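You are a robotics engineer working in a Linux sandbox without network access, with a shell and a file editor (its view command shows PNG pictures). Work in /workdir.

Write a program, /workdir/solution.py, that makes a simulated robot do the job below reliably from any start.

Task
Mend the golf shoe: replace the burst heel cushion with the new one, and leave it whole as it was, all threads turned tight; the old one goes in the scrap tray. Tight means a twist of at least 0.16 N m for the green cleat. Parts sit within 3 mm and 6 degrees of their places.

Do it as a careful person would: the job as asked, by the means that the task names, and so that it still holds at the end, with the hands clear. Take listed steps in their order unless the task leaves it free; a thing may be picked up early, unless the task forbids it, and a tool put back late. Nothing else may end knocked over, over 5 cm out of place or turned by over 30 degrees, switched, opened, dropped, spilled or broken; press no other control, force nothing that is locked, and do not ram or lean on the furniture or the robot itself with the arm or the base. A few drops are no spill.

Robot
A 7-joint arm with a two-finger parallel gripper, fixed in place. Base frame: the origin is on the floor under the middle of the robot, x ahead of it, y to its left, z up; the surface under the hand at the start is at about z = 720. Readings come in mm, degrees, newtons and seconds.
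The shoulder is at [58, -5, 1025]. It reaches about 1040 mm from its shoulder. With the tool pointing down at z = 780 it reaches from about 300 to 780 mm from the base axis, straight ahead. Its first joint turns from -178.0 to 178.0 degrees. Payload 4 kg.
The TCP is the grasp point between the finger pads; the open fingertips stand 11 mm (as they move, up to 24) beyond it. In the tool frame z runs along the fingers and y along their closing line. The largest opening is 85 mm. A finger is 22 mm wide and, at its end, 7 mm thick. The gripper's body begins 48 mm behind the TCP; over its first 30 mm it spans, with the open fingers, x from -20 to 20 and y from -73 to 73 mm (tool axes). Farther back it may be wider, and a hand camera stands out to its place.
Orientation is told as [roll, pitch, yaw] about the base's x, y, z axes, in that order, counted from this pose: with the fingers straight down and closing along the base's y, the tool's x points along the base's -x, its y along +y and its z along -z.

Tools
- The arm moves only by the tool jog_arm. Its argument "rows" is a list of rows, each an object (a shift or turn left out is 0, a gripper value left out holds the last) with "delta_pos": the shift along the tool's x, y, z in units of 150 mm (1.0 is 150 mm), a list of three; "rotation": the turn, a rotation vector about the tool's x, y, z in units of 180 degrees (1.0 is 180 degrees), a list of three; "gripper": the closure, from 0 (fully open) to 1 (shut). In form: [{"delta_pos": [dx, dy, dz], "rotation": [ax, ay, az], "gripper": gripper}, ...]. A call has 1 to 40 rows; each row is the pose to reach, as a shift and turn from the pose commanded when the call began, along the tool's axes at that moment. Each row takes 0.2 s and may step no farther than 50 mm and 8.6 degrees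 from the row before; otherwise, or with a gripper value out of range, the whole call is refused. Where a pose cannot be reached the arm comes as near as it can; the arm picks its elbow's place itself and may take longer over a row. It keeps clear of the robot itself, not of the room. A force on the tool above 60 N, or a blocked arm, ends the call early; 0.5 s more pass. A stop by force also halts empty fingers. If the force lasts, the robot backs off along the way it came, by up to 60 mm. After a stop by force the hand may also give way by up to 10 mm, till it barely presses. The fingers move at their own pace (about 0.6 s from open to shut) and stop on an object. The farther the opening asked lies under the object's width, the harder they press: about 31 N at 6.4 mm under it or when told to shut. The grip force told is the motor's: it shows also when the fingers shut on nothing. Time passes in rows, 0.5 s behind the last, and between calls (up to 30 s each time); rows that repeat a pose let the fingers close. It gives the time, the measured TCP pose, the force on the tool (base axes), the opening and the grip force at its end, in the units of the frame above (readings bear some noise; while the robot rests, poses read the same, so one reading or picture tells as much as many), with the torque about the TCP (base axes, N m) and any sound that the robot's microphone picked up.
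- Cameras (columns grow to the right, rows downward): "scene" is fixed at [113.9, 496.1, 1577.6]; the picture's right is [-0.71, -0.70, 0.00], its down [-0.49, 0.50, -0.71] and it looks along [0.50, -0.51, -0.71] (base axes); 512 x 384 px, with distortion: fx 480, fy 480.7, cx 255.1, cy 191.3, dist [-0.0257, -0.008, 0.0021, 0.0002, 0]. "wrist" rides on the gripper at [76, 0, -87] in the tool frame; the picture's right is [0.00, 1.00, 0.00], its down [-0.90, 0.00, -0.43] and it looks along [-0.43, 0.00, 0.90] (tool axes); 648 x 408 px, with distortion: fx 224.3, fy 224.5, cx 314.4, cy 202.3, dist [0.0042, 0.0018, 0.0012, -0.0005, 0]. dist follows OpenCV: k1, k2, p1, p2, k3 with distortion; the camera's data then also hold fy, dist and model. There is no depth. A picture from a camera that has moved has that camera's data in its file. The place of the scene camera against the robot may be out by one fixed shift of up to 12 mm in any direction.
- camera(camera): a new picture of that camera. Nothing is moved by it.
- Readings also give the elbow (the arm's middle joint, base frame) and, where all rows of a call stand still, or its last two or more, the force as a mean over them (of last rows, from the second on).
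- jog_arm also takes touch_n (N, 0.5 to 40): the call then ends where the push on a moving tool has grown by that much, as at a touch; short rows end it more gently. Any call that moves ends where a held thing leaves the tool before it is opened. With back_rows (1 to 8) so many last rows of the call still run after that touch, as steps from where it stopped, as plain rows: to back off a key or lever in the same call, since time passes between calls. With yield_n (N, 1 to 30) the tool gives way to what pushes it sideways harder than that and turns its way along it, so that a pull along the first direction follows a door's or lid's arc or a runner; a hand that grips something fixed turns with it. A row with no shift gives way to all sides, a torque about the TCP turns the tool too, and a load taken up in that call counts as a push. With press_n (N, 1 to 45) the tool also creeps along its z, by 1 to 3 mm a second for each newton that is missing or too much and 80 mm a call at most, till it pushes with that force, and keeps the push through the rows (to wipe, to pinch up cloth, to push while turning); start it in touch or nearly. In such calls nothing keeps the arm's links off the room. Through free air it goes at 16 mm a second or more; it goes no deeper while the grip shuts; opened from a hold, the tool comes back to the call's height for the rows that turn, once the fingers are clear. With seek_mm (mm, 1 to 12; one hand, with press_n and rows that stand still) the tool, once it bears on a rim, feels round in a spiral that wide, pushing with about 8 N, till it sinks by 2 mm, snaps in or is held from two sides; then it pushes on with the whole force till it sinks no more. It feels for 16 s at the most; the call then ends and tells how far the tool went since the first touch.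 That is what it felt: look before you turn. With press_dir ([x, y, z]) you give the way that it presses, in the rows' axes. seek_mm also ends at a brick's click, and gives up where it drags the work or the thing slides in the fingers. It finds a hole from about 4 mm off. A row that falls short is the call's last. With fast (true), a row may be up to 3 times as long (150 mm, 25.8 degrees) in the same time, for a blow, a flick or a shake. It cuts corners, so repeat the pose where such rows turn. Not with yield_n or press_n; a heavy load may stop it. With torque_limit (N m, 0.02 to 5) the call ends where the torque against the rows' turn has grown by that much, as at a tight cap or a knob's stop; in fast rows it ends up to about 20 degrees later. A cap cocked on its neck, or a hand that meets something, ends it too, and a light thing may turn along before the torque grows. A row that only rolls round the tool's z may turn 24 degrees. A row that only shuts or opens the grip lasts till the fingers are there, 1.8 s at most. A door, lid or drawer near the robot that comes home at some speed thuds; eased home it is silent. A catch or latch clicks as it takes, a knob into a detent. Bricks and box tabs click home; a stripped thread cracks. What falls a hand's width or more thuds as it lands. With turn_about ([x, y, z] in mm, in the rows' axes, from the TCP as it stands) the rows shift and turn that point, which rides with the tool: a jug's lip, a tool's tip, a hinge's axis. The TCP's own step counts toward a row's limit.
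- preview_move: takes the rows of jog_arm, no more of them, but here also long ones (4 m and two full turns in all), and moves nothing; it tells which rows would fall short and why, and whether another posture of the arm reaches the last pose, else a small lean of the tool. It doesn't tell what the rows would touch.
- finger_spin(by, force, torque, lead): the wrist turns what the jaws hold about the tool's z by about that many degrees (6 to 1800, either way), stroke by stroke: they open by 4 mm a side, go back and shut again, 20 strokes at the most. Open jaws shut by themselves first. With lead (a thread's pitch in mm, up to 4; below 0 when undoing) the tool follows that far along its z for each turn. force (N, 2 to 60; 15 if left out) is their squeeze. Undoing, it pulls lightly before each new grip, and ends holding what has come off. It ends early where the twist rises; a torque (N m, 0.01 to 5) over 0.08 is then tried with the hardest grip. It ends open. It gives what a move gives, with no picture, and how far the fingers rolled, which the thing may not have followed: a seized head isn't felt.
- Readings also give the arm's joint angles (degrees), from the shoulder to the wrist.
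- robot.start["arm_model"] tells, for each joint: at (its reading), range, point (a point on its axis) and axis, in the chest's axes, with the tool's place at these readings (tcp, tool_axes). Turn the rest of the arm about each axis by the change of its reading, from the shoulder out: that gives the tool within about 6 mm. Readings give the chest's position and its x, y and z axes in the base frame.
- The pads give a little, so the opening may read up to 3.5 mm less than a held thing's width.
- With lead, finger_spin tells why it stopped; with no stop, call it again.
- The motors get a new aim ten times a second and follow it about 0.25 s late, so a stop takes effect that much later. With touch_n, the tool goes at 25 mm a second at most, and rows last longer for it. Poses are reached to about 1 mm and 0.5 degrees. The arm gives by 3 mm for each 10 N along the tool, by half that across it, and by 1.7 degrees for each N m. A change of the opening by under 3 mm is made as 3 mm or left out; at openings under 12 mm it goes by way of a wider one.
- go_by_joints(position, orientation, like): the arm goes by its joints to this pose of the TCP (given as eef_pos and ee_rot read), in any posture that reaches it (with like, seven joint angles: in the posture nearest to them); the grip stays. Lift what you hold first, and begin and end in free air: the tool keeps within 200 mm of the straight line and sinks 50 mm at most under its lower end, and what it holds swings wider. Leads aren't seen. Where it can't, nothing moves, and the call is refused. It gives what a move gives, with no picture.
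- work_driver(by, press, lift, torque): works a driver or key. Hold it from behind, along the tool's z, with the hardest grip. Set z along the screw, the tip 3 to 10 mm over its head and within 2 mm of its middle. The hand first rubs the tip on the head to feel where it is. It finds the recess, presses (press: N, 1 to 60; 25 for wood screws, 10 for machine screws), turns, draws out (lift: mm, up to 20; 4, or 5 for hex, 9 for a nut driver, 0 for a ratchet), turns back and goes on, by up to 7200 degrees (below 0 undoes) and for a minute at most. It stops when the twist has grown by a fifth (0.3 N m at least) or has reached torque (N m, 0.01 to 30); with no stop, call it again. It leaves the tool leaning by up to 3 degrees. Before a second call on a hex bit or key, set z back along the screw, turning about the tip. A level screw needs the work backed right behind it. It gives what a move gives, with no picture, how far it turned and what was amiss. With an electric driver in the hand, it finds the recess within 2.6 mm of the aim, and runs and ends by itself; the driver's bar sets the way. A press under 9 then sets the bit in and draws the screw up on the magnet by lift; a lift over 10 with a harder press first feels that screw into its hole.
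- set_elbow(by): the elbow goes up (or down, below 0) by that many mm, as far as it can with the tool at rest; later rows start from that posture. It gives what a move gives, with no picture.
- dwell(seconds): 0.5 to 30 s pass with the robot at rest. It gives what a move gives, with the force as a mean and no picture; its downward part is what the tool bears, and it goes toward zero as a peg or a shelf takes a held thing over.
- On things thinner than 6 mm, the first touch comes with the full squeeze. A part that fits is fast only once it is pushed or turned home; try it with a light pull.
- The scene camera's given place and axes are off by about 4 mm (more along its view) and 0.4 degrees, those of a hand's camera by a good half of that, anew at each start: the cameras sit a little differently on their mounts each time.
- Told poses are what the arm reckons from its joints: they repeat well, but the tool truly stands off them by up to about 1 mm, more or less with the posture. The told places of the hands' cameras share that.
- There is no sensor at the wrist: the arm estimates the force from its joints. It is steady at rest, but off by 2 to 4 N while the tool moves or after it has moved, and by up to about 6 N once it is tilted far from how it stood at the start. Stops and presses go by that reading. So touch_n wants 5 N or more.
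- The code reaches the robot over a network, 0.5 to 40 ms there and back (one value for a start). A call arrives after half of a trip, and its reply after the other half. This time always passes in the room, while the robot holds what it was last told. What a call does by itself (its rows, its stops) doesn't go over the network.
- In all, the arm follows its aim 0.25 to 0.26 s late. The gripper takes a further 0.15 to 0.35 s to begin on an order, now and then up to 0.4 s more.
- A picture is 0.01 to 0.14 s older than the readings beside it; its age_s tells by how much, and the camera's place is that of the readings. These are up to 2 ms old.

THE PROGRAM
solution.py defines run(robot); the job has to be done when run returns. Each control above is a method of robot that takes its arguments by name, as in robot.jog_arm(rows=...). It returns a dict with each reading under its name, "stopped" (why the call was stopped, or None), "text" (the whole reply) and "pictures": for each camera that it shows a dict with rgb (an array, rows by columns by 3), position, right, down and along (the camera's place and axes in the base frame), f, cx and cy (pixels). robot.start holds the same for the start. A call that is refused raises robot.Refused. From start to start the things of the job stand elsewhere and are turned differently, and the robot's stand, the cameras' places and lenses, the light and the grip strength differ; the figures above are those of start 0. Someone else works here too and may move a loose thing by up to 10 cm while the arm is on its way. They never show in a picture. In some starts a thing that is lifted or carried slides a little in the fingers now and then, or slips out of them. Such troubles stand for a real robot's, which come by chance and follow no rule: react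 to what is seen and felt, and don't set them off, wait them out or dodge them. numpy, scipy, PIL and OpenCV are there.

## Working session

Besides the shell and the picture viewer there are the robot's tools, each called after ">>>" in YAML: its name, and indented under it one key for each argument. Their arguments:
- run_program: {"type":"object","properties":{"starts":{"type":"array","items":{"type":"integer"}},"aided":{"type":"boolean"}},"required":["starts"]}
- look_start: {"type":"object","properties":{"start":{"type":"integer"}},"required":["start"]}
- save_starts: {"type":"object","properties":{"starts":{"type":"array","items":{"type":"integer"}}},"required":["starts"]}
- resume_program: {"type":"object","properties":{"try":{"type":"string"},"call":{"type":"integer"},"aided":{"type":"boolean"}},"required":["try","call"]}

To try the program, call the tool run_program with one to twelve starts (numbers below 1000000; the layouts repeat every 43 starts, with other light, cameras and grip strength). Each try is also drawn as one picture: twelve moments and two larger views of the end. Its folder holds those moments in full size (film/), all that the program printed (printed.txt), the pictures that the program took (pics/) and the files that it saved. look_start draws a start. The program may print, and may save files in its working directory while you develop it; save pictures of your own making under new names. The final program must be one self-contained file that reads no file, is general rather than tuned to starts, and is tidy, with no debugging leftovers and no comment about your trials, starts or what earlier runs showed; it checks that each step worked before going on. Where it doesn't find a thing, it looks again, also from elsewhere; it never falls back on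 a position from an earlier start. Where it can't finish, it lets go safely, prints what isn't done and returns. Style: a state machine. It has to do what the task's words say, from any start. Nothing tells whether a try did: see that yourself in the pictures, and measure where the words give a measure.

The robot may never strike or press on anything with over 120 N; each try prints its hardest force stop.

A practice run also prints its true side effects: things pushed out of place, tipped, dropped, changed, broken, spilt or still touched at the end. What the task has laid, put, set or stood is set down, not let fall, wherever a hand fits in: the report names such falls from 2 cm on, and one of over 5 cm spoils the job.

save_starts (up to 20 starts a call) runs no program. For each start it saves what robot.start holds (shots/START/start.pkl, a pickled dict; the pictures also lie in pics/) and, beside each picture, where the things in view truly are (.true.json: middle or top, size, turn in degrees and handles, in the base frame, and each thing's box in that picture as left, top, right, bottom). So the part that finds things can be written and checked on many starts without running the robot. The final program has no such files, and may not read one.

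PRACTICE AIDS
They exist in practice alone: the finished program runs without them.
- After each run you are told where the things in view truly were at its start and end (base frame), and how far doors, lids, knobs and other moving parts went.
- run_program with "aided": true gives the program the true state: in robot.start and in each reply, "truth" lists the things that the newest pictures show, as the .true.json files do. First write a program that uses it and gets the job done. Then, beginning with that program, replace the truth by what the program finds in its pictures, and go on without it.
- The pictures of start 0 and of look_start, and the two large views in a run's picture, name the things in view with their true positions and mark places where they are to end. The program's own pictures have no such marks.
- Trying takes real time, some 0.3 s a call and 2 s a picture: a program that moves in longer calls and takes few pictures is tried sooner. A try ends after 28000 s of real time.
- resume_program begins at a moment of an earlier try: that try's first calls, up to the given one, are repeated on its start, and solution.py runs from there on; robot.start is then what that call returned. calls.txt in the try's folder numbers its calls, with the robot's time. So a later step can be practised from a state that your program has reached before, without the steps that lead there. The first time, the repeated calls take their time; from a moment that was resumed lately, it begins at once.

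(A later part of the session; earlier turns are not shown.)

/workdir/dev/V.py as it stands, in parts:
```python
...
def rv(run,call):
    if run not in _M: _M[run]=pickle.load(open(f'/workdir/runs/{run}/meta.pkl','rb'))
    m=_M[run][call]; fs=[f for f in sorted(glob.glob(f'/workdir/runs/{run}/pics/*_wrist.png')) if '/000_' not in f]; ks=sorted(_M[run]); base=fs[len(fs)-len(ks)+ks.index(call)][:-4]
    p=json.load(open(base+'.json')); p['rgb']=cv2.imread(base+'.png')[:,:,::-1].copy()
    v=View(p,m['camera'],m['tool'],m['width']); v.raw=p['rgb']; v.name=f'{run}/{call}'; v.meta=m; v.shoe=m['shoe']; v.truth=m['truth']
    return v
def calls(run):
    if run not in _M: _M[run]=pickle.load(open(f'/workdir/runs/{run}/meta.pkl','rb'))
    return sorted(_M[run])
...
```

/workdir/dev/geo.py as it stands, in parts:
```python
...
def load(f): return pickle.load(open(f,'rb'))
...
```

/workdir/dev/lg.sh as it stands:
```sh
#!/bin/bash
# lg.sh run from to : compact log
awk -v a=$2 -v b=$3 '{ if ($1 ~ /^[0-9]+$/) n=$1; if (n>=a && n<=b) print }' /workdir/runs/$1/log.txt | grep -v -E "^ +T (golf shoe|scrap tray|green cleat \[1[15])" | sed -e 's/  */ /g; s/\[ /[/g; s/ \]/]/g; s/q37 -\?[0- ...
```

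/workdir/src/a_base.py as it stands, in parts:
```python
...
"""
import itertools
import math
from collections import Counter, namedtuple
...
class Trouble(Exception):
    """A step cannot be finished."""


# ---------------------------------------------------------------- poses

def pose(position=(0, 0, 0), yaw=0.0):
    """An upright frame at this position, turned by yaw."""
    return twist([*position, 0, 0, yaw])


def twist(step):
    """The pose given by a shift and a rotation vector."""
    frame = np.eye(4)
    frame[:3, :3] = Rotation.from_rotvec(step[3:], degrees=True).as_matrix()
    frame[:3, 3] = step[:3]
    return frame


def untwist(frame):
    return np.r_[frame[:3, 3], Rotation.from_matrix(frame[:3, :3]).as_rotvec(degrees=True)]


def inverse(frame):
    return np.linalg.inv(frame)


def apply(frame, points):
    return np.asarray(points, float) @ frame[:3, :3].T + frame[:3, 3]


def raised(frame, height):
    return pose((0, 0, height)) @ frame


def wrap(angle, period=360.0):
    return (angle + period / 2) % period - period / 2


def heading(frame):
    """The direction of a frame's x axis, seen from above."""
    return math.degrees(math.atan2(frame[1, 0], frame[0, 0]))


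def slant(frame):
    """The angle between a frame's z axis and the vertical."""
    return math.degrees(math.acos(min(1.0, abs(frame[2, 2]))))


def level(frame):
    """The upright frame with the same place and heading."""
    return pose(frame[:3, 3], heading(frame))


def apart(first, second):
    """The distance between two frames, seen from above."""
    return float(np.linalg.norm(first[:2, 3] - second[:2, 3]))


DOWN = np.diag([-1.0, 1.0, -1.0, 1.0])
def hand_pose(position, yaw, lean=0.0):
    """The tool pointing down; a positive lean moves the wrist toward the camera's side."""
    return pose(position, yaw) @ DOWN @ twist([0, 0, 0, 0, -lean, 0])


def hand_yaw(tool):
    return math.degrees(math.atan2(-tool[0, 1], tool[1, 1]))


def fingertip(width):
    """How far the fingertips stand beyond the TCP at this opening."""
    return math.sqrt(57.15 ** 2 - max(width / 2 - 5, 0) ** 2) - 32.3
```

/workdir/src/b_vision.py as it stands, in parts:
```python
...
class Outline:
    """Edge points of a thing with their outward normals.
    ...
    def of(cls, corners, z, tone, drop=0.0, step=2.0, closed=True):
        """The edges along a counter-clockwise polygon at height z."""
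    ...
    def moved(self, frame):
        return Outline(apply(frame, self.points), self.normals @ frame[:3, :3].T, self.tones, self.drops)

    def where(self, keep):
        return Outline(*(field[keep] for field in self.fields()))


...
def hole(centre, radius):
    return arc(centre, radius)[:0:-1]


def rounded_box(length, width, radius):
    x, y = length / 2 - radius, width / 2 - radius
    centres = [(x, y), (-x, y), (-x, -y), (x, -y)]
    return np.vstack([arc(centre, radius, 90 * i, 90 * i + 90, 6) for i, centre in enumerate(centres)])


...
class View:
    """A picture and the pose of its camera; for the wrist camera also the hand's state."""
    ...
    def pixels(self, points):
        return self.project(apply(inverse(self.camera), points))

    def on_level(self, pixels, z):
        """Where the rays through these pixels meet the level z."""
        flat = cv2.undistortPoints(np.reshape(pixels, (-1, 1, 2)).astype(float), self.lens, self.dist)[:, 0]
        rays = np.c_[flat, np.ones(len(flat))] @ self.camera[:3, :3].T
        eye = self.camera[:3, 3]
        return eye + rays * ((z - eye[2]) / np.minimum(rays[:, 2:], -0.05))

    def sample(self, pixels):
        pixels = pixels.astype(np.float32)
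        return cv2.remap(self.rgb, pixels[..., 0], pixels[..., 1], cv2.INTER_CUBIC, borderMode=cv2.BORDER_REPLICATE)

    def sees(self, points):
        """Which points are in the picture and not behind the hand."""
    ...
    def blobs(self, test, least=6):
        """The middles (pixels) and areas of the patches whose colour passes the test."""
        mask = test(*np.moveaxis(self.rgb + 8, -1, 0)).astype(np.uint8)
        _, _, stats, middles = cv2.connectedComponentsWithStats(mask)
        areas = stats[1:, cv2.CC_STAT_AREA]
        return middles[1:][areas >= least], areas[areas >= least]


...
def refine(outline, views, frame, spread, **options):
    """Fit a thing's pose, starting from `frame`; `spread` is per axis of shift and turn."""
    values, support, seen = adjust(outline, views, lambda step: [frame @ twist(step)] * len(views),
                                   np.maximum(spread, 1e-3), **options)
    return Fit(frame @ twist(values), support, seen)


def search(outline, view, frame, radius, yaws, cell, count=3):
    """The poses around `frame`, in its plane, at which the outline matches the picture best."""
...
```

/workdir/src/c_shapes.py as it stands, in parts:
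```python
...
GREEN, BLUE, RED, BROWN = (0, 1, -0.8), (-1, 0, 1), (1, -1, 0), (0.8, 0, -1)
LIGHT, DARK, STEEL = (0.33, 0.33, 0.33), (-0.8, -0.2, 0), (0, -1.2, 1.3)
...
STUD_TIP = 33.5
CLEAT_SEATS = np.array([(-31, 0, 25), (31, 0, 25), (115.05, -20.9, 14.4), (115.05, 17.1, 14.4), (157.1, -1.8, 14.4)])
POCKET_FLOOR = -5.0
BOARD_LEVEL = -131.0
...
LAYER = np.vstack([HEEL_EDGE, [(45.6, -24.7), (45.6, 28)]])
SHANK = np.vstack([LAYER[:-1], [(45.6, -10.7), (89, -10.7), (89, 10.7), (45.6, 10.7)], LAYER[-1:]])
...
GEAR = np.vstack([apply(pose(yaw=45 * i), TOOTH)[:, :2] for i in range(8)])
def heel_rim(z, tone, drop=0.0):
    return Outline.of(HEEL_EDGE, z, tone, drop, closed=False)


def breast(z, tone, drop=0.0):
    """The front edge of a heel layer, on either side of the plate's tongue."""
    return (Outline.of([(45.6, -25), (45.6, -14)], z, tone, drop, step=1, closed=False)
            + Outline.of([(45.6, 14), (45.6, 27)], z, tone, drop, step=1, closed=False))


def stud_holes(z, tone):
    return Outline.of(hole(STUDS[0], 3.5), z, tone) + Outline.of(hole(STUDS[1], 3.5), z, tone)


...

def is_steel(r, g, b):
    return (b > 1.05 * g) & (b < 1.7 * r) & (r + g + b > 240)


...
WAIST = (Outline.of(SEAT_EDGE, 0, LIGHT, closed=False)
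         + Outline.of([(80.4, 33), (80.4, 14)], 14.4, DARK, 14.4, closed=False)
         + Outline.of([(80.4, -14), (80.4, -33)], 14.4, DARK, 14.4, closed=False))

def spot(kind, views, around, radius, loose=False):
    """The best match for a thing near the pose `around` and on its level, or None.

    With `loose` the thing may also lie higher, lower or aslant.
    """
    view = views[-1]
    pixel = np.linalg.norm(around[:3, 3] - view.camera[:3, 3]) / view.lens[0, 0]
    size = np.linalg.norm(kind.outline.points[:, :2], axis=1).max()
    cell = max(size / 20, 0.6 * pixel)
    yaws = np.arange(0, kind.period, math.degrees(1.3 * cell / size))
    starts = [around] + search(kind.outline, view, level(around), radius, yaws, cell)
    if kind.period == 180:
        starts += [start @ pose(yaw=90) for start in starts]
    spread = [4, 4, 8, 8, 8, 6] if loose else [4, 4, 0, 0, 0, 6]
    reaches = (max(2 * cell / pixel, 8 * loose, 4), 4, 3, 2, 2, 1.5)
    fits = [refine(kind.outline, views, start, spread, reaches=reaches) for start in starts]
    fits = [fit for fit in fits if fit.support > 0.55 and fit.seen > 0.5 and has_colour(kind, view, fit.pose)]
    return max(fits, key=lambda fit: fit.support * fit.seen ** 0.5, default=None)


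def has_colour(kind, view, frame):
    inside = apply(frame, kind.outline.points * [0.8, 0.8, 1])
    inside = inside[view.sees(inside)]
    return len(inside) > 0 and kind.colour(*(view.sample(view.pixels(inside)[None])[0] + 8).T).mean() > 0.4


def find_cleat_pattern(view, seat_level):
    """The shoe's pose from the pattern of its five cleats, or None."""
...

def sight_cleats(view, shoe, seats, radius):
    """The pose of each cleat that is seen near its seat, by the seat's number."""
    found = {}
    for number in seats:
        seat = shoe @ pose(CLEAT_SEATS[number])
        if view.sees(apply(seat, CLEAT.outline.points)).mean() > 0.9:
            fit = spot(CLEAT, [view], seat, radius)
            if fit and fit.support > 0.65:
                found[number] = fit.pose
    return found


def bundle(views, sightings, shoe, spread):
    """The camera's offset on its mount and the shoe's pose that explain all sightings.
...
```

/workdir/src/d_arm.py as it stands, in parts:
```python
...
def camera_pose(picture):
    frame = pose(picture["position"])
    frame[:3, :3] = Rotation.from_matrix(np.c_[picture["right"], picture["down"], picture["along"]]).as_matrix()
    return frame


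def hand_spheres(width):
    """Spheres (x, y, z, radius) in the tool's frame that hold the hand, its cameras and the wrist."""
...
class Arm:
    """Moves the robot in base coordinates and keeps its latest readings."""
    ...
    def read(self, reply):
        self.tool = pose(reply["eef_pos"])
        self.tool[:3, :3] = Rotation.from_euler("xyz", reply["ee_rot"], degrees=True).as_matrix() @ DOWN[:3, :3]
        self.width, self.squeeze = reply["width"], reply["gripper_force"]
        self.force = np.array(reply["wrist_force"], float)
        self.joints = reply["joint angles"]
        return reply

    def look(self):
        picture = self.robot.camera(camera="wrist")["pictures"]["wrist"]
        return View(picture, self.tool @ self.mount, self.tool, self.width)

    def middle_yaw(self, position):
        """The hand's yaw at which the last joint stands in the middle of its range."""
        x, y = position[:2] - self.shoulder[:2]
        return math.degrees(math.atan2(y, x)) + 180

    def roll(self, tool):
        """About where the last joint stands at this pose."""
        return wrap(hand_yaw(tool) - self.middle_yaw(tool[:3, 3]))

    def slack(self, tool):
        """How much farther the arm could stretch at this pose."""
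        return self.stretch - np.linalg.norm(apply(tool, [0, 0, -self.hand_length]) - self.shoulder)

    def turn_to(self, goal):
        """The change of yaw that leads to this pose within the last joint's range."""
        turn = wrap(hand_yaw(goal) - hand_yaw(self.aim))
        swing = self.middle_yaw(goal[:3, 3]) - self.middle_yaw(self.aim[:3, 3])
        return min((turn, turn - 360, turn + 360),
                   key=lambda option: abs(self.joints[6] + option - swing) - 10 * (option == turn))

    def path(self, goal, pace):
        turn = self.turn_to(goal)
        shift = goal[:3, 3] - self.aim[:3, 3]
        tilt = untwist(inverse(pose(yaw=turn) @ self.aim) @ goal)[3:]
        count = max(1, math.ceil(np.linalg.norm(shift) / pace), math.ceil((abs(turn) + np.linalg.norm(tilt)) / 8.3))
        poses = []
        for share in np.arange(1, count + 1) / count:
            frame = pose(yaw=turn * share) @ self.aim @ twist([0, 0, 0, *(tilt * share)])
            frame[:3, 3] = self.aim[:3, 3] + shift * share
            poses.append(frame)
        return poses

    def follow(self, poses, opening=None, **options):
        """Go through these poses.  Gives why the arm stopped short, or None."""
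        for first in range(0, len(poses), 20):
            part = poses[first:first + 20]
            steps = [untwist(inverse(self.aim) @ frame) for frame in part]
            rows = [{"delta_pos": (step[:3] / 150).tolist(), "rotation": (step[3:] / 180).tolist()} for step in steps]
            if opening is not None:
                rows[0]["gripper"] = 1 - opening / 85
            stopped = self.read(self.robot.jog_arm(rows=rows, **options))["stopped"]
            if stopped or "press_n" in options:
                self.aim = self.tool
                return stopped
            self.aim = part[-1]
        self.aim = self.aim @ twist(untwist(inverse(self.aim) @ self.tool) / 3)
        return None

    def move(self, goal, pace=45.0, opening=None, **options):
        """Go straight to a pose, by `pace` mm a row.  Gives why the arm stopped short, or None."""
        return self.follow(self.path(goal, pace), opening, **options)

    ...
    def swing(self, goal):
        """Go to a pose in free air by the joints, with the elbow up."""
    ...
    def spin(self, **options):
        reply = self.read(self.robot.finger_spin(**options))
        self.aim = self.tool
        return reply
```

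View /tmp/a.png

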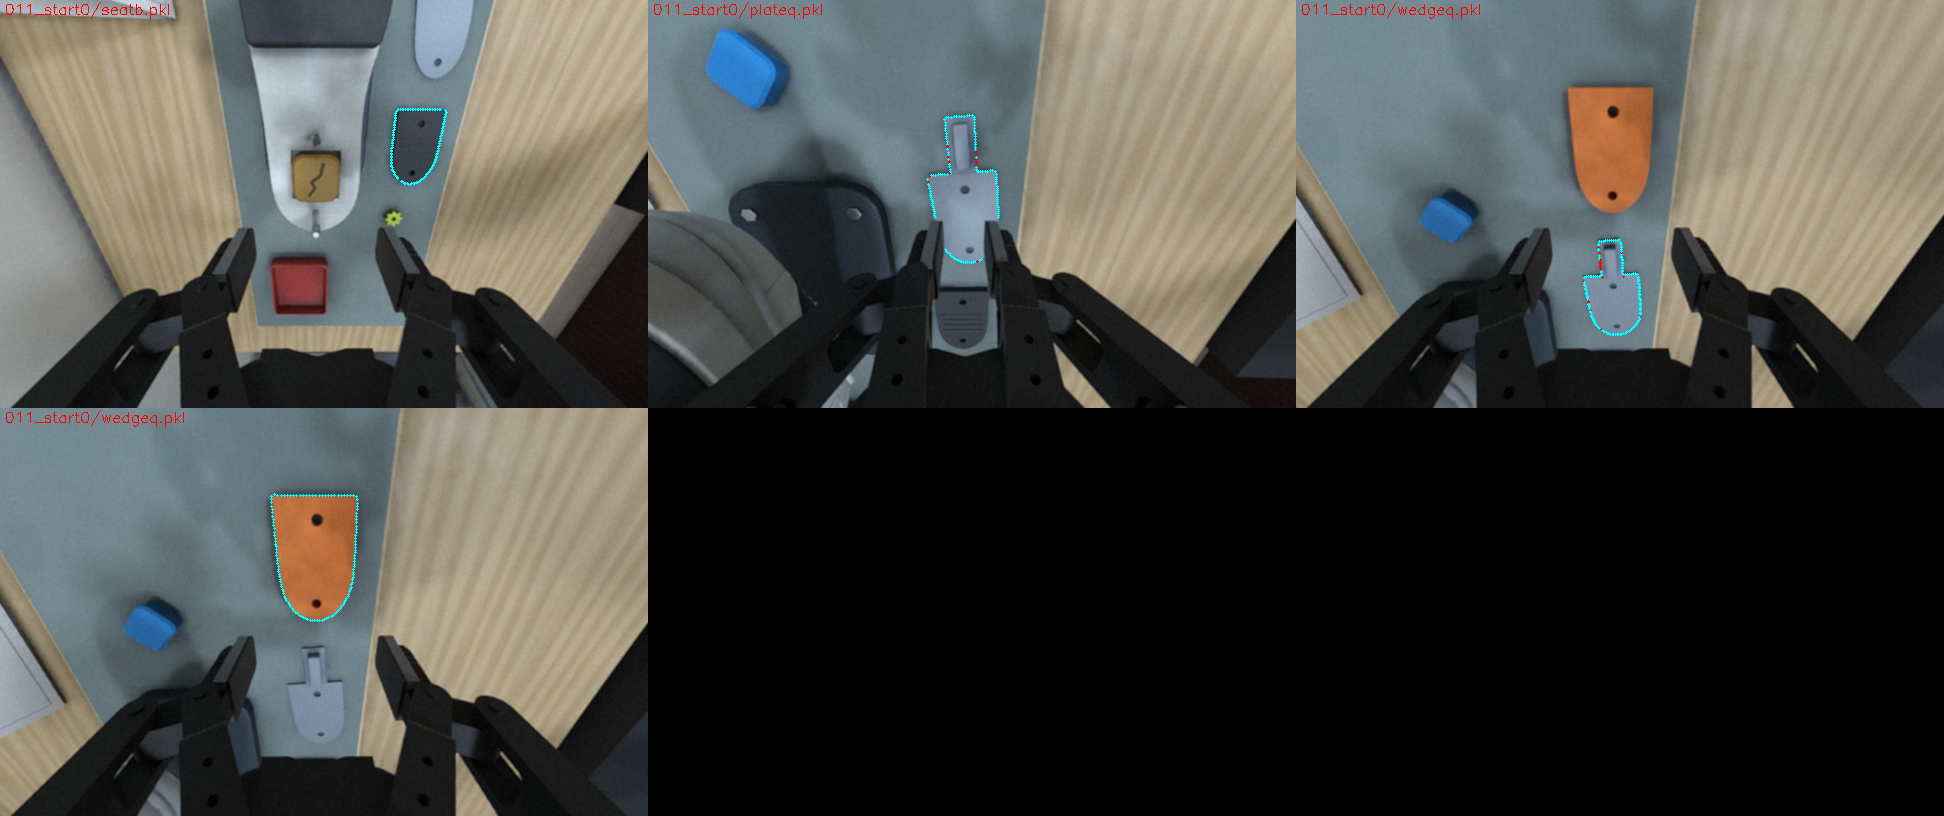

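```bash
cd /workdir; cat > /tmp/s3.py <<'E'
exec(open('dev/V.py').read())
for run in sorted(glob.glob('runs/016_*')):
    run=run[5:]
    try: cs=calls(run)
    except Exception: continue
    out=[]
    for c in cs:
        v=rv(run,c)
        if v.shoe is None or not v.truth: continue
        tr=[t for t in v.truth if t['name']=='black heel tread' and 'centre' in t]
        if not tr or (v.meta['in_hand'] is not None): continue
        t=tr[0]; fr=pose(np.array(t['centre'])-[0,0,21],t['yaw'])
        def col(P):
            P=apply(fr,P); P=P[v.sees(P)]
            return np.median(v.sample(v.pixels(P)[None])[0]+8,axis=0) if len(P)>3 else np.full(3,np.nan)
        a=col([(x,y,25) for x in(-10,0,10) for y in(-15,0,15)]); b=col([(x,y,26) for x in(58,65,72,78) for y in(-1,1)])
        out.append(np.r_[a,b])
    o=np.array(out)
    if len(o)<3: continue
    q=lambda x:np.nanpercentile(x,[5,50,95]).round(2)
    print(run,len(o),'tread sum',q(o[:,:3].sum(1)).round(0),'b/g',q(o[:,2]/o[:,1]),'b/r',q(o[:,2]/o[:,0]),'| plate sum',q(o[:,3:].sum(1)).round(0),'b/g',q(o[:,5]/o[:,4]),'b/r',q(o[:,5]/o[:,3]))
from collections import Counter
C=Counter()
for s in range(40):
    for f in glob.glob(f'shots/{s}/**/*scene*.true.json',recursive=True):
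        j=json.load(open(f)); j=j if isinstance(j,list) else j.get('things',j)
        y=[t['yaw'] for t in j if t['name']=='black heel tread']
        for t in j:
            if t['name']=='green cleat' and 'centre' in t and y: C[t['centre'][2],round(wrap(t['yaw']-y[0]))]+=1
print(C)
E
python3 /tmp/s3.py 2>&1 | grep -v Warn
```

```text
016_start0 43 tread sum [139. 187. 239.] b/g [1.06 1.1  1.13] b/r [1.18 1.21 1.24] | plate sum [292. 416. 513.] b/g [1.13 1.14 1.16] b/r [1.27 1.29 1.35]
016_start10 32 tread sum [124. 179. 229.] b/g [0.97 0.98 1.  ] b/r [0.94 0.97 0.98] | plate sum [292. 394. 498.] b/g [1.01 1.02 1.02] b/r [1.04 1.04 1.06]
016_start14 25 tread sum [137. 196. 229.] b/g [0.98 0.99 1.  ] b/r [1.   1.02 1.04] | plate sum [280. 428. 494.] b/g [1.01 1.03 1.04] b/r [1.09 1.1  1.15]
016_start17 26 tread sum [131. 183. 232.] b/g [0.93 0.96 0.98] b/r [0.96 0.98 1.  ] | plate sum [311. 382. 506.] b/g [0.99 1.   1.  ] b/r [1.06 1.07 1.08]
016_start2 17 tread sum [135. 184. 235.] b/g [0.97 0.99 1.01] b/r [0.95 0.97 0.99] | plate sum [323. 381. 505.] b/g [1.01 1.02 1.03] b/r [1.03 1.04 1.05]
016_start24 38 tread sum [142. 186. 236.] b/g [1.02 1.05 1.07] b/r [1.   1.03 1.05] | plate sum [306. 405. 486.] b/g [1.07 1.08 1.09] b/r [1.1  1.11 1.13]
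016_start26 17 tread sum [134. 195. 230.] b/g [0.99 1.02 1.04] b/r [1.04 1.06 1.08] | plate sum [280. 430. 506.] b/g [1.04 1.05 1.06] b/r [1.12 1.14 1.17]
016_start3 37 tread sum [124. 170. 234.] b/g [0.98 1.02 1.04] b/r [1.   1.03 1.05] | plate sum [314. 396. 521.] b/g [1.03 1.04 1.06] b/r [1.09 1.11 1.13]
016_start36 43 tread sum [110. 173. 225.] b/g [0.96 0.98 1.  ] b/r [0.96 0.99 1.01] | plate sum [249. 381. 492.] b/g [1.01 1.02 1.03] b/r [1.05 1.07 1.09]
016_start5 34 tread sum [142. 187. 223.] b/g [0.96 0.99 1.01] b/r [0.97 0.99 1.01] | plate sum [291. 396. 491.] b/g [1.01 1.02 1.03] b/r [1.06 1.07 1.08]
Counter({(882.0, 0): 120, (892.0, 0): 80})
```

```bash
cd /workdir; python3 - <<'E'
p='src/c_shapes.py'; s=open(p).read()
a=s.index('def is_steel'); b=s.index('WAIST = ')
s=s[:a]+'''def is_grey(r, g, b):
    return (r + g + b > 270) & (b < 1.6 * r) & (r < 1.1 * b)


def is_dark(r, g, b):
    return (r + g + b < 310) & (b < 1.5 * r) & (r < 1.25 * b)


@dataclass
class Kind:
    """What a sort of thing looks like and how it is gripped."""
    outline: Outline
    colour: Callable            # the test that its top passes
    period: float               # it looks the same after this turn
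    height: float
    span: tuple                 # it fills a capsule: (from x, to x, radius)
    width: float = 0.0          # the opening read while it is held
    opening: float = 70.0       # the opening to approach it with
    grip_x: float = 0.0
    tips: float = 3.0           # the fingertips' height over its underside
    turns: tuple = (180, 0)     # the hand's yaws against it that can hold it
    play: tuple = (3, 1, 2, 0.7, 4, 3)      # how far it may shift and turn in the fingers
    rest: float = 0.0           # how far over its place it comes to rest when it is put on
    held: Outline = None        # its outline in the hand, where that differs

    @property
    def size(self):
        return np.linalg.norm(self.outline.points[:, :2], axis=1).max()


def cushion_kind(tone, colour):
    return Kind(Outline.of(rounded_box(36, 34, 7.5), 14, tone, drop=11, step=1.5), colour, 180, 16, (0, 0, 22),
                width=32.4, opening=46, tips=7, turns=(0, 90, 180, 270), play=(3, 0.1, 0.7, 0.1, 1, 0.1))


CLEAT = Kind(Outline.of(GEAR, 12, GREEN, step=1.5) + Outline.of(hole((0, 0), 3), 12, GREEN), is_green, 45, 12,
             (0, 0, 13), width=22.8, opening=36, tips=2.5, turns=tuple(range(0, 360, 45)),
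             play=(3, 0.1, 0.15, 0.1, 1, 10), rest=3.5)
HEEL = Kind(heel_rim(25, DARK, 10) + breast(25, DARK, 10), is_dark, 360, 25, (-18, 65, 30), width=57.2, grip_x=10,
            held=heel_rim(25, DARK) + stud_holes(25, LIGHT) + breast(0, BROWN) + breast(14, BLUE))
WEDGE = Kind(Outline.of(LAYER, 14, BROWN, 14), is_orange, 360, 14, (-18, 22, 30), width=57.2, grip_x=10)
TREAD = Kind(Outline.of(LAYER, 8, DARK, 8), is_dark, 360, 8, (-18, 22, 30), width=55, grip_x=10, tips=3.5)
# The plate is held by the rib on its tongue; its x points away from there, so that the camera sees it.
PLATE = Kind(Outline.of(-SHANK, 3, STEEL, 3), is_grey, 360, 3, (-65, 18, 30), width=10, opening=24, grip_x=-64, tips=5)
NEW_CUSHION = cushion_kind(BLUE, is_blue)
OLD_CUSHION = cushion_kind(BROWN, is_brown)
TRAY = Kind(Outline.of(rounded_box(110, 90, 9), 24, RED, drop=22, step=3), is_red, 180, 24, (-14, 14, 52))
TRAY_FLOOR = 4.0

'''+s[b:]
a=s.index('def spot('); b=s.index('def has_colour')
s=s[:a]+'''def spot(kind, views, around, radius, loose=False, taken=()):
    """The best match for a thing near the pose `around` and on its level, or None.

    With `loose` the thing may also lie higher, lower or aslant.  Matches at the poses
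    in `taken` belong to other things.
    """
    view = views[-1]
    pixel = np.linalg.norm(around[:3, 3] - view.camera[:3, 3]) / view.lens[0, 0]
    cell = max(kind.size / 20, 0.6 * pixel)
    yaws = np.arange(0, kind.period, math.degrees(1.3 * cell / kind.size))
    starts = [around] + search(kind.outline, view, level(around), radius, yaws, cell, 3 + len(taken))
    if kind.period == 180:
        starts += [start @ pose(yaw=90) for start in starts]
    spread = [4, 4, 8, 8, 8, 6] if loose else [4, 4, 0, 0, 0, 6]
    reaches = (max(2 * cell / pixel, 8 * loose, 4), 4, 3, 2, 2, 1.5)
    fits = [refine(kind.outline, views, start, spread, reaches=reaches) for start in starts]
    others = view.pixels(np.reshape([frame[:3, 3] for frame in taken], (-1, 3)))
    fits = [fit for fit in fits if fit.support > 0.55 and fit.seen > 0.5 and has_colour(kind, view, fit.pose)
            and np.all(np.linalg.norm(others - view.pixels(fit.pose[:3, 3]), axis=1) * pixel > kind.size)]
    return max(fits, key=lambda fit: fit.support * fit.seen ** 0.5, default=None)


'''+s[b:]
open(p,'w').write(s)

p='src/d_arm.py'; s=open(p).read()
s=s.replace('''    def turn_to(self''','''    def within_reach(self, tool):
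        """This pose or, if it lies too far out, the same with the wrist leaning in just enough."""
        axis = np.cross(tool[:3, 3] - self.shoulder, [0, 0, 1])
        step = twist([0, 0, 0, *(0.8 * axis / np.linalg.norm(axis))])[:3, :3]
        leaning = tool.copy()
        for _ in range(60):
            if self.slack(leaning) > 5:
                break
            leaning[:3, :3] = step @ leaning[:3, :3]
        return leaning

    def turn_to(self''')
s=s.replace('''(abs(turn) + np.linalg.norm(tilt)) / 8.3))''','''(abs(turn) + np.linalg.norm(tilt)) / 6.5))''')
s=s.replace('''            poses.append(frame)
''','''            poses.append(self.within_reach(frame))
''')
a=s.index("            if stopped or \"press_n\""); b=s.index("    def move(")
s=s[:a]+'''            miss = untwist(inverse(part[-1]) @ self.tool)
            if stopped or "press_n" in options or np.abs(miss).max() > 6:
                self.aim = self.tool
                return stopped or "it fell short"
            self.aim = part[-1]
        self.aim = self.aim @ twist(miss / 3)
        return None

'''+s[b:]
s=s.replace('''        return self.follow(self.path(goal, pace), opening, **options)''','''        return self.follow(self.path(self.within_reach(goal), pace), opening, **options)''')
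open(p,'w').write(s)

p='src/a_base.py'; s=open(p).read()
s=s.replace('''    """A step cannot be finished."""
''','''    """A step cannot be finished."""


class Blocked(Exception):
    """The arm has met something, or could not reach its pose."""


class Lost(Exception):
    """The thing that was held has left the fingers."""
''').replace('import itertools\n','import contextlib\nimport itertools\n')
open(p,'w').write(s)
E
cat > src/e_bench.py <<'E'


# ---------------------------------------------------------------- the bench

WORKTOP = 720.0             # about where the table is; the true heights are measured
TRAVEL = 105.0              # the TCP's height over the heel seat on its way about


@dataclass(eq=False)
class Thing:
    name: str
    kind: Kind
    home: np.ndarray = None     # its place in the shoe's frame
    parking: float = 0.0        # where along the shoe it is best set aside
    pose: np.ndarray = None     # where it was last seen or set down


def squared(kind, in_hand):
    """Of a thing's poses in the hand that look alike, the one whose front faces the camera."""
    if kind is CLEAT:
        return in_hand @ pose(yaw=-heading(DOWN @ in_hand @ pose(yaw=180)))
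    return in_hand if in_hand[0, 0] > -0.5 or kind.period > 180 else in_hand @ pose(yaw=180)


def is_square(in_hand):
    """Whether a thing is held upright, with its front toward the camera."""
    return in_hand[0, 0] > 0.9 and slant(in_hand) < 7


class Bench:
    """Where the shoe and the things around it are, and the poses that the hand can take among them."""

    def __init__(self, arm):
        self.arm = arm
        pocket = pose((0, 0, POCKET_FLOOR))
        self.cleats = [Thing("the rear heel cleat", CLEAT, pose(CLEAT_SEATS[0]), -130),
                       Thing("the front heel cleat", CLEAT, pose(CLEAT_SEATS[1]), -80)]
        self.heel = Thing("the heel's three layers", HEEL, pose(), 20)
        self.layers = [Thing("the heel wedge", WEDGE, pose()),
                       Thing("the shank plate", PLATE, pose((0, 0, 14), 180)),
                       Thing("the heel tread", TREAD, pose((0, 0, 17)))]
        self.old = Thing("the burst cushion", OLD_CUSHION, pocket, 160)
        self.new = Thing("the new cushion", NEW_CUSHION, pocket, 160)
        self.tray = Thing("the scrap tray", TRAY)
        self.things = [*self.cleats, self.heel, *self.layers, self.old, self.new, self.tray]
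        self.shoe = None            # the shoe's pose
        self.landmarks = None       # the edges of the shoe that stay in sight all along
        self.board_view = None      # the latest picture from above the shoe

    def over(self, position):
        """The upright hand at a place in the shoe's frame, with the camera on the toe's side."""
        return hand_pose(apply(self.shoe, position), heading(self.shoe) + 180)

    def board(self, x, y, yaw=0.0):
        return self.shoe @ pose((x, y, BOARD_LEVEL), yaw)

    def on_shoe(self, frame):
        return frame[2, 3] > self.shoe[2, 3] - 40

    def vantage(self, point, height, yaw):
        """The hand's pose from which the camera has a good view of a point."""
        back = 76 - (height + 87) * 0.25
        tool = hand_pose(np.asarray(point) + [0, 0, height], yaw) @ pose((-back, 0, 0))
        inward = pose(yaw=self.arm.middle_yaw(tool[:3, 3]))[:3, 0]
        return pose(inward * max(25 - self.arm.slack(tool), 0) * 1.2) @ tool

    def watch_shoe(self, view):
        """Bring the shoe's pose up to date from a picture taken above it."""
        fit = refine(self.landmarks, [view], self.shoe, [1, 1, 0, 0, 0, 0.03], reaches=(3, 2, 1.5, 1.5))
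        if fit.support < 0.6:
            starts = search(self.landmarks, view, self.shoe, 130, np.arange(-40, 41, 1.5), 1.5)
            fits = [refine(self.landmarks, [view], start, [4, 4, 0, 0, 0, 3]) for start in starts]
            fit = max(fits, key=lambda fit: fit.support * fit.seen, default=fit)
        if fit.support < 0.6 or fit.seen < 0.3:
            return False
        for thing in self.things:
            if thing.pose is not None and self.on_shoe(thing.pose):
                thing.pose = fit.pose @ inverse(self.shoe) @ thing.pose
        self.shoe, self.board_view = fit.pose, view
        return True

    def doubles(self, thing):
        """The poses of the other things that look like this one."""
        if thing.kind is not CLEAT:
            return []
        return ([self.shoe @ pose(seat) for seat in CLEAT_SEATS[2:]]
                + [cleat.pose for cleat in self.cleats if cleat is not thing])

    def clearance(self, spheres, ignore):
        """The least distance of these spheres (base frame) from the shoe, its stand and the things around."""
        capsules = [(self.board(0, 0), -8, 142, 46, 37 - BOARD_LEVEL)]
        capsules += [(self.board(0, y), -5, 135, 36, 14) for y in (-30, 30)]
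        capsules += [(thing.pose, *thing.kind.span, thing.kind.height) for thing in self.things
                     if thing.pose is not None and not self.on_shoe(thing.pose) and thing not in ignore]
        least = math.inf
        for frame, start, end, radius, height in capsules:
            x, y, z = apply(inverse(frame), spheres[:, :3]).T
            side = np.hypot(x - np.clip(x, start, end), y) - radius
            gaps = np.where(z > height, np.hypot(np.maximum(side, 0), z - height), side)
            least = min(least, (gaps - spheres[:, 3]).min())
        return least

    def awkwardness(self, tool, opening, ignore):
        """How much a pose near the board, and the way down to it, suffer from tight room or the arm's limits."""
        hand = hand_spheres(opening)
        way = [self.arm.within_reach(raised(tool, height)) for height in (0, 60, 120)]
        spheres = np.vstack([np.c_[apply(frame, hand[:, :3]), hand[:, 3]] for frame in way])
        beyond_board = (apply(inverse(self.shoe), spheres[:, :3])[:, 1] + spheres[:, 3]).max() - 150
        return (12 * max(12 - self.clearance(spheres, ignore), 0) + 2 * max(beyond_board, 0)
                + 10 * max(18 - self.arm.slack(tool), 0) + 3 * max(abs(self.arm.roll(tool)) - 135, 0))

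    def grip_pose(self, kind, frame, turn=180.0, lean=0.0):
        """The hand's pose round a thing that lies at `frame`, with the fingertips clear of the ground."""
        x, y, ground = apply(frame, [kind.grip_x, 0, 0])
        corner = 1.5 + 6 * math.cos(math.radians(lean)) + 11 * math.sin(math.radians(abs(lean)))
        pivot = hand_pose([x, y, ground + max(kind.tips + 6, corner)], heading(frame) + turn, lean)
        return pivot @ pose((0, 0, 6 - fingertip(kind.width)))

    def plan_grip(self, thing):
        """The hand's pose that takes the thing where it lies, or None if there is no room."""
        kind, on_shoe = thing.kind, self.on_shoe(thing.pose)
        options = []
        for turn, lean in itertools.product(kind.turns, [0] if on_shoe else range(-40, 41, 10)):
            tool = self.grip_pose(kind, thing.pose, turn, lean)
            cost = abs(lean) + 0.05 * abs(wrap(hand_yaw(tool) - heading(self.shoe) - 180))
            cost += 40 * (not is_square(squared(kind, inverse(tool) @ thing.pose)))
            if not on_shoe:
                cost += self.awkwardness(tool, kind.opening, [thing])
            options.append((cost, tool))
        cost, tool = min(options, key=lambda option: option[0])
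        return tool if cost < 260 else None

    def bareness(self, frames, kind):
        """For each pose, the share of the board round a thing lying there that is seen to be free."""
        start, end, radius = kind.span
        margin = radius + 12
        x, y = np.meshgrid(np.arange(start - margin, end + margin + 1, 4), np.arange(-margin, margin + 1, 4))
        patch = np.c_[x.ravel(), y.ravel(), np.zeros(x.size)]
        points = np.array([apply(frame, patch) for frame in frames])
        seen = self.board_view.sees(points)
        colours = np.log(self.board_view.sample(self.board_view.pixels(points)).clip(0) + 10)
        colours -= np.median(colours[seen], axis=0)
        shade = colours.mean(axis=-1)
        plain = (np.abs(colours - shade[..., None]).max(axis=-1) < 0.09) & (np.abs(shade) < 0.55)
        return np.where(seen, plain, 0.8).mean(axis=1)

    def plan_parking(self, thing, in_hand):
        """Where on the board a held thing is best set down, so that it can be taken again squarely."""
        kind = thing.kind
        start, end, radius = kind.span
        body = np.array([(x, 0, 0) for x in np.linspace(start, end, 5)])
        spots = list(itertools.product(range(-280, 381, 12), (-130, -145, -70, -10)))
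        options = []
        for (x, y), bare in zip(spots, self.bareness([self.board(x, y) for x, y in spots], kind)):
            room = self.clearance(np.c_[apply(self.board(x, y), body), np.full(5, radius)], [thing])
            cost = 0.1 * abs(x - thing.parking) + 0.3 * abs(y + 130) + 600 * (1 - bare) + 10 * max(22 - room, 0)
            options += [(cost + 0.01 * yaw, self.board(x, y, yaw)) for yaw in range(0, 360, max(kind.period, 180))]
        best, least = None, math.inf
        for cost, place in sorted(options, key=lambda option: option[0]):
            if cost < least:
                cost += max(self.awkwardness(tool, kind.opening, [thing])
                            for tool in (place @ inverse(in_hand), self.grip_pose(kind, place)))
            if cost < least:
                best, least = place, cost
        return best

    def plan_scrapping(self, in_hand):
        """The hand's pose that lays the burst cushion in the middle of the tray."""
        options = []
        for turn, lean in itertools.product(range(0, 360, 15), range(0, 46, 5)):
            middle = apply(self.tray.pose, [0, 0, TRAY_FLOOR + 8 + 18 * math.sin(math.radians(lean))])
            tool = hand_pose(middle, heading(self.tray.pose) + turn, -lean) @ pose(-apply(in_hand, [0, 0, 8]))
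            cost = lean + 0.03 * abs(wrap(hand_yaw(tool) - hand_yaw(self.arm.aim)))
            options.append((cost + self.awkwardness(tool, OLD_CUSHION.opening, [self.old, self.tray]), tool))
        return min(options, key=lambda option: option[0])[1]
E
cat > src/f_worker.py <<'E'


# ---------------------------------------------------------------- moving, feeling and looking

class Worker(Bench):
    """The small skills that the states are made of."""

    def __init__(self, arm):
        super().__init__(arm)
        self.held = None            # the thing between the fingers
        self.in_hand = None         # its pose in the tool's frame

    def holds(self, kind):
        return self.arm.squeeze > 10 and abs(self.arm.width - kind.width) < 5

    def check_hold(self):
        if self.held and not self.holds(self.held.kind):
            raise Lost

    def go(self, goal, pace=45.0, opening=None):
        """Move through free air."""
        stopped = self.arm.move(goal, pace, opening)
        self.check_hold()
        if stopped:
            raise Blocked(stopped)

    def rise(self):
        gap = self.shoe[2, 3] + TRAVEL - self.arm.aim[2, 3]
        if gap > 12:
            self.go(raised(self.arm.aim, gap), 35)

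    def travel(self, goal, opening=None):
        """Go up, across and down to a pose."""
        self.rise()
        gap = max(self.shoe[2, 3] + TRAVEL - goal[2, 3], 0)
        self.go(raised(goal, gap), opening=opening)
        if gap:
            self.go(goal, 25)

    def feel_way(self, goal, pace=3.0, force=6.0):
        """Move slowly toward a pose until something resists.  Gives the tool's height over that pose."""
        self.arm.move(goal, pace, touch_n=force)
        self.check_hold()
        return self.arm.tool[2, 3] - goal[2, 3]

    def feel_top(self, thing, margin=5.0):
        """Touch a thing in its place with the shut fingers.  Gives how much too high it stands."""
        touch = self.over(apply(thing.home, [0, 0, thing.kind.height + fingertip(0)]))
        self.go(raised(touch, STUD_TIP), opening=0)
        self.go(raised(touch, margin + 2), 20)
        error = self.feel_way(raised(touch, -margin), pace=2) - margin
        self.go(raised(touch, STUD_TIP))
        return error

    def release(self):
        """Let the held thing go and draw the hand clear of it."""
        thing, self.held = self.held, None
        thing.pose = self.arm.tool @ self.in_hand
        self.arm.grip(thing.kind.opening)
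        self.go(raised(self.arm.aim, 45), 20)

    def set_down(self):
        """Set the held thing down on the board.  Gives whether there was room."""
        thing = self.held
        place = self.plan_parking(thing, self.in_hand)
        tool = place @ inverse(self.in_hand)
        self.travel(raised(tool, 30))
        if self.feel_way(raised(tool, 8), pace=5) > 4 or self.feel_way(raised(tool, -14)) > 20:
            return False
        self.release()
        thing.pose = place
        return True

    def visit_shoe(self):
        """Go above the shoe and see how it stands."""
        for position in ((50, 0, TRAVEL), (50, 0, TRAVEL), (90, 0, TRAVEL + 70), (50, 0, TRAVEL)):
            goal = self.over(position)
            self.travel(goal, None if self.held else 85)
            view = self.arm.look()
            if self.watch_shoe(view) and position[2] == TRAVEL and apart(goal, self.over(position)) < 10:
                return view
        raise Trouble("the shoe is not to be seen where it stood")

    def spot_on_shoe(self, thing):
        view = self.visit_shoe()
        fits = [spot(thing.kind, [view], self.shoe @ pose((60, 0, height)) @ level(thing.home), 110, loose=True,
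                     taken=self.doubles(thing)) for height in (0, 15, 30, -15)]
        return max(filter(None, fits), key=lambda fit: fit.support, default=None)

    def survey(self, thing):
        """Look for a thing where it last was, then all over the board."""
        places = [(260, -20), (60, -90), (-200, -30), (60, 0), (400, -40), (60, -230), (60, 110)]
        points = [self.board(x, y)[:3, 3] for x, y in places]
        if thing.pose is not None:
            points.insert(0, np.r_[thing.pose[:2, 3], points[0][2]])
        for turn, point in itertools.product((180, 270), points):
            self.travel(self.vantage(point, TRAVEL - BOARD_LEVEL + 10, heading(self.shoe) + turn))
            fit = spot(thing.kind, [self.arm.look()], pose(point), 260, loose=thing is not self.tray,
                       taken=self.doubles(thing))
            if fit and apply(inverse(self.shoe), fit.pose[:3, 3])[1] < 170:
                return fit
        raise Trouble(f"{thing.name} is not to be found")

    def examine(self, thing):
        """Measure a thing's pose from two places just above it.  Gives whether it is there."""
        kind, hover = thing.kind, self.arm.aim
        sides = [hover @ pose((x, y, -25)) for x in (35, -15) for y in (35, -35)]
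        self.go(min(sides, key=lambda side: self.awkwardness(side, kind.opening, [thing])))
        views = [self.arm.look()]
        self.go(hover)
        views.append(self.arm.look())
        fit = spot(kind, views, thing.pose, 25, loose=True, taken=self.doubles(thing))
        if fit is None:
            return False
        thing.pose = fit.pose
        if math.radians(slant(fit.pose)) * kind.size < 2:
            flat = level(fit.pose)
            for ground in (self.board(0, 0), self.shoe @ thing.home):
                if abs(flat[2, 3] - ground[2, 3]) < 2.5:
                    flat[2, 3] = ground[2, 3]
            thing.pose = refine(kind.outline, views[1:], flat, [2, 2, 0, 0, 0, 3]).pose
        return True

    def is_at(self, kind, frame):
        """Whether a new picture shows such a thing at this pose."""
        fit = spot(kind, [self.arm.look()], frame, 4, loose=True)
        return fit is not None and apart(fit.pose, frame) < 4

    def see_hold(self):
        """Measure how the held thing lies between the fingers.  Gives whether it is held squarely."""
        kind, view = self.held.kind, self.arm.look()
        outline = kind.held or kind.outline
        if kind is CLEAT:
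            starts = search(outline, view, self.arm.tool @ self.in_hand, 6, np.arange(0, 45, 4), 0.6, 1)
        else:
            starts = [self.arm.tool @ pose((shift, 0, 0)) @ self.in_hand for shift in (0, -4, 4)]
        fits = [refine(outline, [view], start, kind.play, reaches=(6, 4, 3, 2, 2, 1.5)) for start in starts]
        fit = max(fits, key=lambda fit: fit.support, default=None)
        if fit is None or fit.support < 0.45:
            return False
        self.in_hand = squared(kind, inverse(self.arm.tool) @ fit.pose)
        return is_square(self.in_hand)

    def reach_cleat(self, cleat, lift):
        """Put the open fingers round a cleat on its stud.  Gives the hand's pose, or None."""
        seat = raised(self.shoe @ cleat.home, lift)
        grip = self.grip_pose(CLEAT, seat)
        self.go(raised(grip, 22), opening=CLEAT.opening)
        return grip if self.feel_way(grip, pace=5) < 2 and self.is_at(CLEAT, seat) else None
E
rm src/e_job.py; cat > src/g_job.py <<'E'


# ---------------------------------------------------------------- the job

THREAD_PITCH = 1.25
TIGHT = 0.28                # N m, safely over the 0.16 that is asked
TRIES = 8                   # passes through any one state for one task

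Task = namedtuple("Task", "action thing")


class Job(Worker):
    """Works through a list of tasks.  Each state does one step, checks it and names the next state."""

    def __init__(self, robot):
        super().__init__(Arm(robot))
        self.robot = robot
        self.tasks = [*(Task("unscrew", cleat) for cleat in self.cleats),
                      Task("set aside", self.heel), Task("scrap", self.old),
                      Task("fit", self.new), Task("fit", self.heel),
                      *(Task(action, cleat) for action in ("fit", "tighten") for cleat in self.cleats[::-1]),
                      Task("look in the tray for", self.old), Task("look over", self.heel)]
        self.passes = Counter()

    @property
    def thing(self):
        return self.tasks[0].thing

    @property
    def fitting(self):
        return self.tasks[0].action in ("fit", "tighten")

    def count(self, state):
        """How often this state has been entered for the present task."""
        return self.passes[state, self.tasks[0]]

    def run(self):
        state = self.find_shoe
        try:
            while state:
                self.passes[state, self.tasks[0]] += 1
                if self.count(state) > TRIES:
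                    raise Trouble(f"no headway in the state '{state.__name__}'")
                try:
                    state = state()
                except Lost:
                    state = self.recover
                except Blocked:
                    state = self.back_off
        except (Trouble, self.robot.Refused) as trouble:
            self.give_up(trouble)

    def give_up(self, trouble):
        """Set down what is held, lift the hand clear and say what is left to do."""
        print(f"Stopped: {trouble}.")
        with contextlib.suppress(Blocked, Lost, self.robot.Refused):
            if self.held and not self.set_down():
                self.release()
        with contextlib.suppress(Blocked, Lost, self.robot.Refused):
            if self.shoe is not None:
                self.rise()
        for action, thing in self.tasks:
            print(f"Not done: {action} {thing.name}.")

    # ------------------------------------------------------------ the shoe

    def find_shoe(self):
        """Look down at the shoe, where the first pictures suggest it and then all round."""
        height = WORKTOP + 10 - BOARD_LEVEL
        hints = [find_cleat_pattern(View(picture, camera_pose(picture)), height)
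                 for picture in self.robot.start["pictures"].values()]
        points = [hint[:3, 3] for hint in hints if hint is not None and self.count(self.find_shoe) == 1]
        points += [apply(pose(yaw=yaw), [radius, 0, 0]) for radius in (660, 480) for yaw in (0, -25, 25, -50, 50)]
        for point in points:
            self.arm.swing(self.vantage([*point[:2], height], 220, self.arm.middle_yaw(point)))
            self.shoe = find_cleat_pattern(self.arm.look(), height)
            if self.shoe is not None:
                return self.measure_shoe
        raise Trouble("the shoe is not to be found")

    def measure_shoe(self):
        """Calibrate the camera on the cleats from several sides, and feel the shoe's height."""
        arm, views, sightings = self.arm, [], []
        for x, y, height, turn in ((60, 0, 125, 0), (20, 0, 150, 280), (120, -40, 115, 250), (75, 0, 115, 180)):
            self.go(self.vantage(apply(self.shoe, [x, y, 0]), height, heading(self.shoe) + turn))
            views.append(arm.look())
            sightings.append(sight_cleats(views[-1], self.shoe, 14))
            if sum(map(len, sightings)) < 3 * len(views):
                return self.find_shoe
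            _, self.shoe, _ = bundle(views, sightings, self.shoe, np.array([0.01] * 6 + [50] * 4))
        spread = np.array([3, 3, 3, 0.2, 0.2, 0.2, 50, 50, 50, 50])
        _, self.shoe, miss = bundle(views, sightings, self.shoe, spread)
        if miss > 0.5 or len(set().union(*sightings)) < 5:
            return self.find_shoe

        error = self.feel_top(self.heel, 10)
        if abs(error) > 9:
            return self.find_shoe
        self.shoe[2, 3] += error
        spread[8] = 0.01
        offset, self.shoe, _ = bundle(views, sightings, self.shoe, spread)
        arm.mount = arm.mount @ offset

        self.landmarks = WAIST.where(WAIST.points[:, 0] > 52)
        for number in (2, 3, 4):
            phase = next(heading(found[number]) for found in sightings[::-1] if number in found) - heading(self.shoe)
            self.landmarks += CLEAT.outline.moved(pose(CLEAT_SEATS[number], phase))
        for thing in (*self.cleats, self.heel, self.old):
            thing.pose = self.shoe @ thing.home
        return self.begin_task

    def inspect(self):
        view = self.visit_shoe()
        if len(sight_cleats(view, self.shoe, 3)) < 5 or spot(HEEL, [view], self.shoe, 3) is None:
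            return self.inspect
        return self.end_task

    # ------------------------------------------------------------ tasks

    def begin_task(self):
        action, thing = self.tasks[0]
        if action == "set aside" or action == "fit" and thing.pose is None:
            return self.locate
        if action in ("unscrew", "scrap", "tighten"):
            self.visit_shoe()
        return {"unscrew": self.unscrew, "scrap": self.grasp, "fit": self.grasp, "tighten": self.screw_on,
                "look in the tray for": self.check_scrap, "look over": self.inspect}[action]

    def end_task(self):
        self.tasks.pop(0)
        if self.tasks:
            return self.begin_task
        print("The shoe is mended, and the burst cushion lies in the scrap tray.")
        return None

    def recover(self):
        """Go on after the held thing has slipped from the fingers."""
        self.release()
        return self.locate

    def back_off(self):
        """Go on after the arm has been stopped."""
        if self.landmarks is None:
            self.go(raised(self.arm.aim, 60))
            return self.find_shoe
        self.visit_shoe()
        return self.deliver if self.held else self.begin_task

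    def split(self):
        """Go on layer by layer, since the heel's layers may no longer lie true on one another."""
        tasks = [Task("set aside", layer) for layer in self.layers[::-1]]
        for task in self.tasks:
            if task.thing is not self.heel or task.action == "look over":
                tasks.append(task)
            elif task.action == "fit":
                tasks += [Task("fit", layer) for layer in self.layers]
        for layer in self.layers:
            layer.pose = self.heel.pose @ layer.home
        self.tasks, self.heel.pose = tasks, None
        return self.begin_task

    # ------------------------------------------------------------ taking a thing

    def locate(self):
        thing = self.thing
        fit = self.spot_on_shoe(thing)
        if thing is self.heel and (fit is None or np.abs(untwist(inverse(self.shoe) @ fit.pose)).max() > 4):
            return self.split
        thing.pose = (fit or self.survey(thing)).pose
        return self.grasp

    def grasp(self):
        arm, thing, kind = self.arm, self.thing, self.thing.kind
        grip = self.plan_grip(thing)
        for _ in range(3):
            if grip is None:
                raise Trouble(f"there is no room to grip {thing.name}")
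            self.travel(raised(grip, 45), kind.opening)
            if not self.examine(thing):
                return self.locate
            last, grip = grip, self.plan_grip(thing)
            if grip is not None and np.all(np.abs(untwist(inverse(last) @ grip)) < [10, 10, 20, 15, 15, 25]):
                break
        else:
            return self.locate
        if kind is CLEAT and apart(thing.pose, self.shoe @ thing.home) < 3:
            return self.unscrew
        if self.tasks[0].action == "set aside" and np.isclose(thing.pose[2, 3], self.board(0, 0)[2, 3]):
            return self.end_task

        self.go(raised(grip, kind.height + 9), 20)
        if self.feel_way(grip, pace=5) > 2.5 or not self.is_at(kind, thing.pose):
            return self.locate
        arm.grip(0)
        if not self.holds(kind):
            arm.grip(kind.opening)
            return self.locate
        crosswise = kind.period == 180 and arm.width > kind.width + 1.1
        self.held, self.in_hand = thing, squared(kind, inverse(arm.tool) @ thing.pose)
        if crosswise and self.in_hand[0, 0] > 0.5:
            self.in_hand = squared(kind, self.in_hand @ pose(yaw=90))
        self.in_hand[1, 3] = 0
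        return self.lift

    def lift(self):
        """Raise the gripped thing clear of the studs; let it be if it sticks."""
        start = self.arm.aim
        if self.feel_way(raised(start, 42), pace=5, force=15) > -5:
            return self.deliver
        self.feel_way(start, force=15)
        self.release()
        return self.locate

    def unscrew(self):
        cleat = self.thing
        if self.reach_cleat(cleat, 0) is None:
            return self.locate
        for _ in range(4):
            if "come off" in str(self.arm.spin(by=-1800, lead=-THREAD_PITCH, torque=0.6)["stopped"]):
                self.held, self.in_hand = cleat, DOWN @ pose((0, 0, -CLEAT.tips - fingertip(CLEAT.width)), 180)
                return self.lift
        return self.locate

    # ------------------------------------------------------------ putting it where it goes

    def deliver(self):
        if self.thing is self.old:
            return self.scrap
        return self.insert if self.fitting and is_square(self.in_hand) else self.park

    def park(self):
        """Set the held thing down on the board: for later, or to get a better grip on it."""
        self.rise()
        self.see_hold()
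        if not self.set_down():
            self.visit_shoe()
            return self.park
        if not self.fitting:
            return self.end_task
        return self.split if self.thing is self.heel and self.count(self.park) > 1 else self.grasp

    def scrap(self):
        if self.tray.pose is None:
            self.tray.pose = self.board(-230, 20)
        self.tray.pose = self.survey(self.tray).pose
        tool = self.plan_scrapping(self.in_hand)
        self.travel(raised(tool, 40))
        self.feel_way(raised(tool, 6), pace=5)
        fit = refine(TRAY.outline, [self.arm.look()], self.tray.pose, [3, 3, 0, 0, 0, 3], reaches=(10, 6, 4, 3, 2))
        if fit.support < 0.4 or apart(fit.pose, self.tray.pose) > 10 or self.feel_way(raised(tool, -8)) > 14:
            return self.scrap
        self.release()
        return self.check_scrap

    def check_scrap(self):
        self.tray.pose = self.survey(self.tray).pose
        view = self.arm.look()
        pixels, _ = view.blobs(is_brown, least=40)
        if len(pixels):
            spots = apply(inverse(self.tray.pose), view.on_level(pixels, self.tray.pose[2, 3] + 18))
            if np.all(np.abs(spots[:, :2]) < [42, 32], axis=1).any():
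                return self.end_task
        return self.locate

    def insert(self):
        """Put the held thing in its place on the shoe."""
        thing, kind = self.thing, self.thing.kind
        self.visit_shoe()
        for clear in (12, 5):
            if not self.see_hold():
                return self.park
            seated = self.shoe @ thing.home @ inverse(self.in_hand)
            above = raised(seated, STUD_TIP - thing.home[2, 3] + clear)
            self.go(above)
        short = self.feel_way(raised(seated, -2), pace=2.5, force=8) - 2
        if short > kind.rest + 1.5:
            self.arm.follow([self.arm.aim] * 2, press_n=10, seek_mm=3)
            self.check_hold()
            short = self.feel_way(raised(seated, -2), pace=2.5, force=8) - 2
        if short > kind.rest + 2.5:
            self.feel_way(raised(above, 8), pace=5, force=15)
            return self.insert if self.count(self.insert) % 2 else self.park
        self.release()
        return self.screw_on if kind is CLEAT else self.check_seat

    def screw_on(self):
        grip = self.reach_cleat(self.thing, 2)
        for _ in range(0 if grip is None else 3):
            if "torque" in str(self.arm.spin(by=900, lead=THREAD_PITCH, torque=TIGHT)["stopped"]):
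                self.go(raised(self.arm.aim, 25), 15)
                return self.check_seat
            self.go(grip)
        return self.locate

    def check_seat(self):
        thing = self.thing
        if abs(self.feel_top(thing)) > 1.5:
            return self.locate
        thing.pose = self.shoe @ thing.home
        return self.end_task


def run(robot):
    Job(robot).run()
E
python3 - <<'E'
p='/workdir/src/c_shapes.py'; s=open(p).read()
s=s.replace("def sight_cleats(view, shoe, seats, radius):","def sight_cleats(view, shoe, radius):").replace('''    for number in seats:
        seat = shoe @ pose(CLEAT_SEATS[number])
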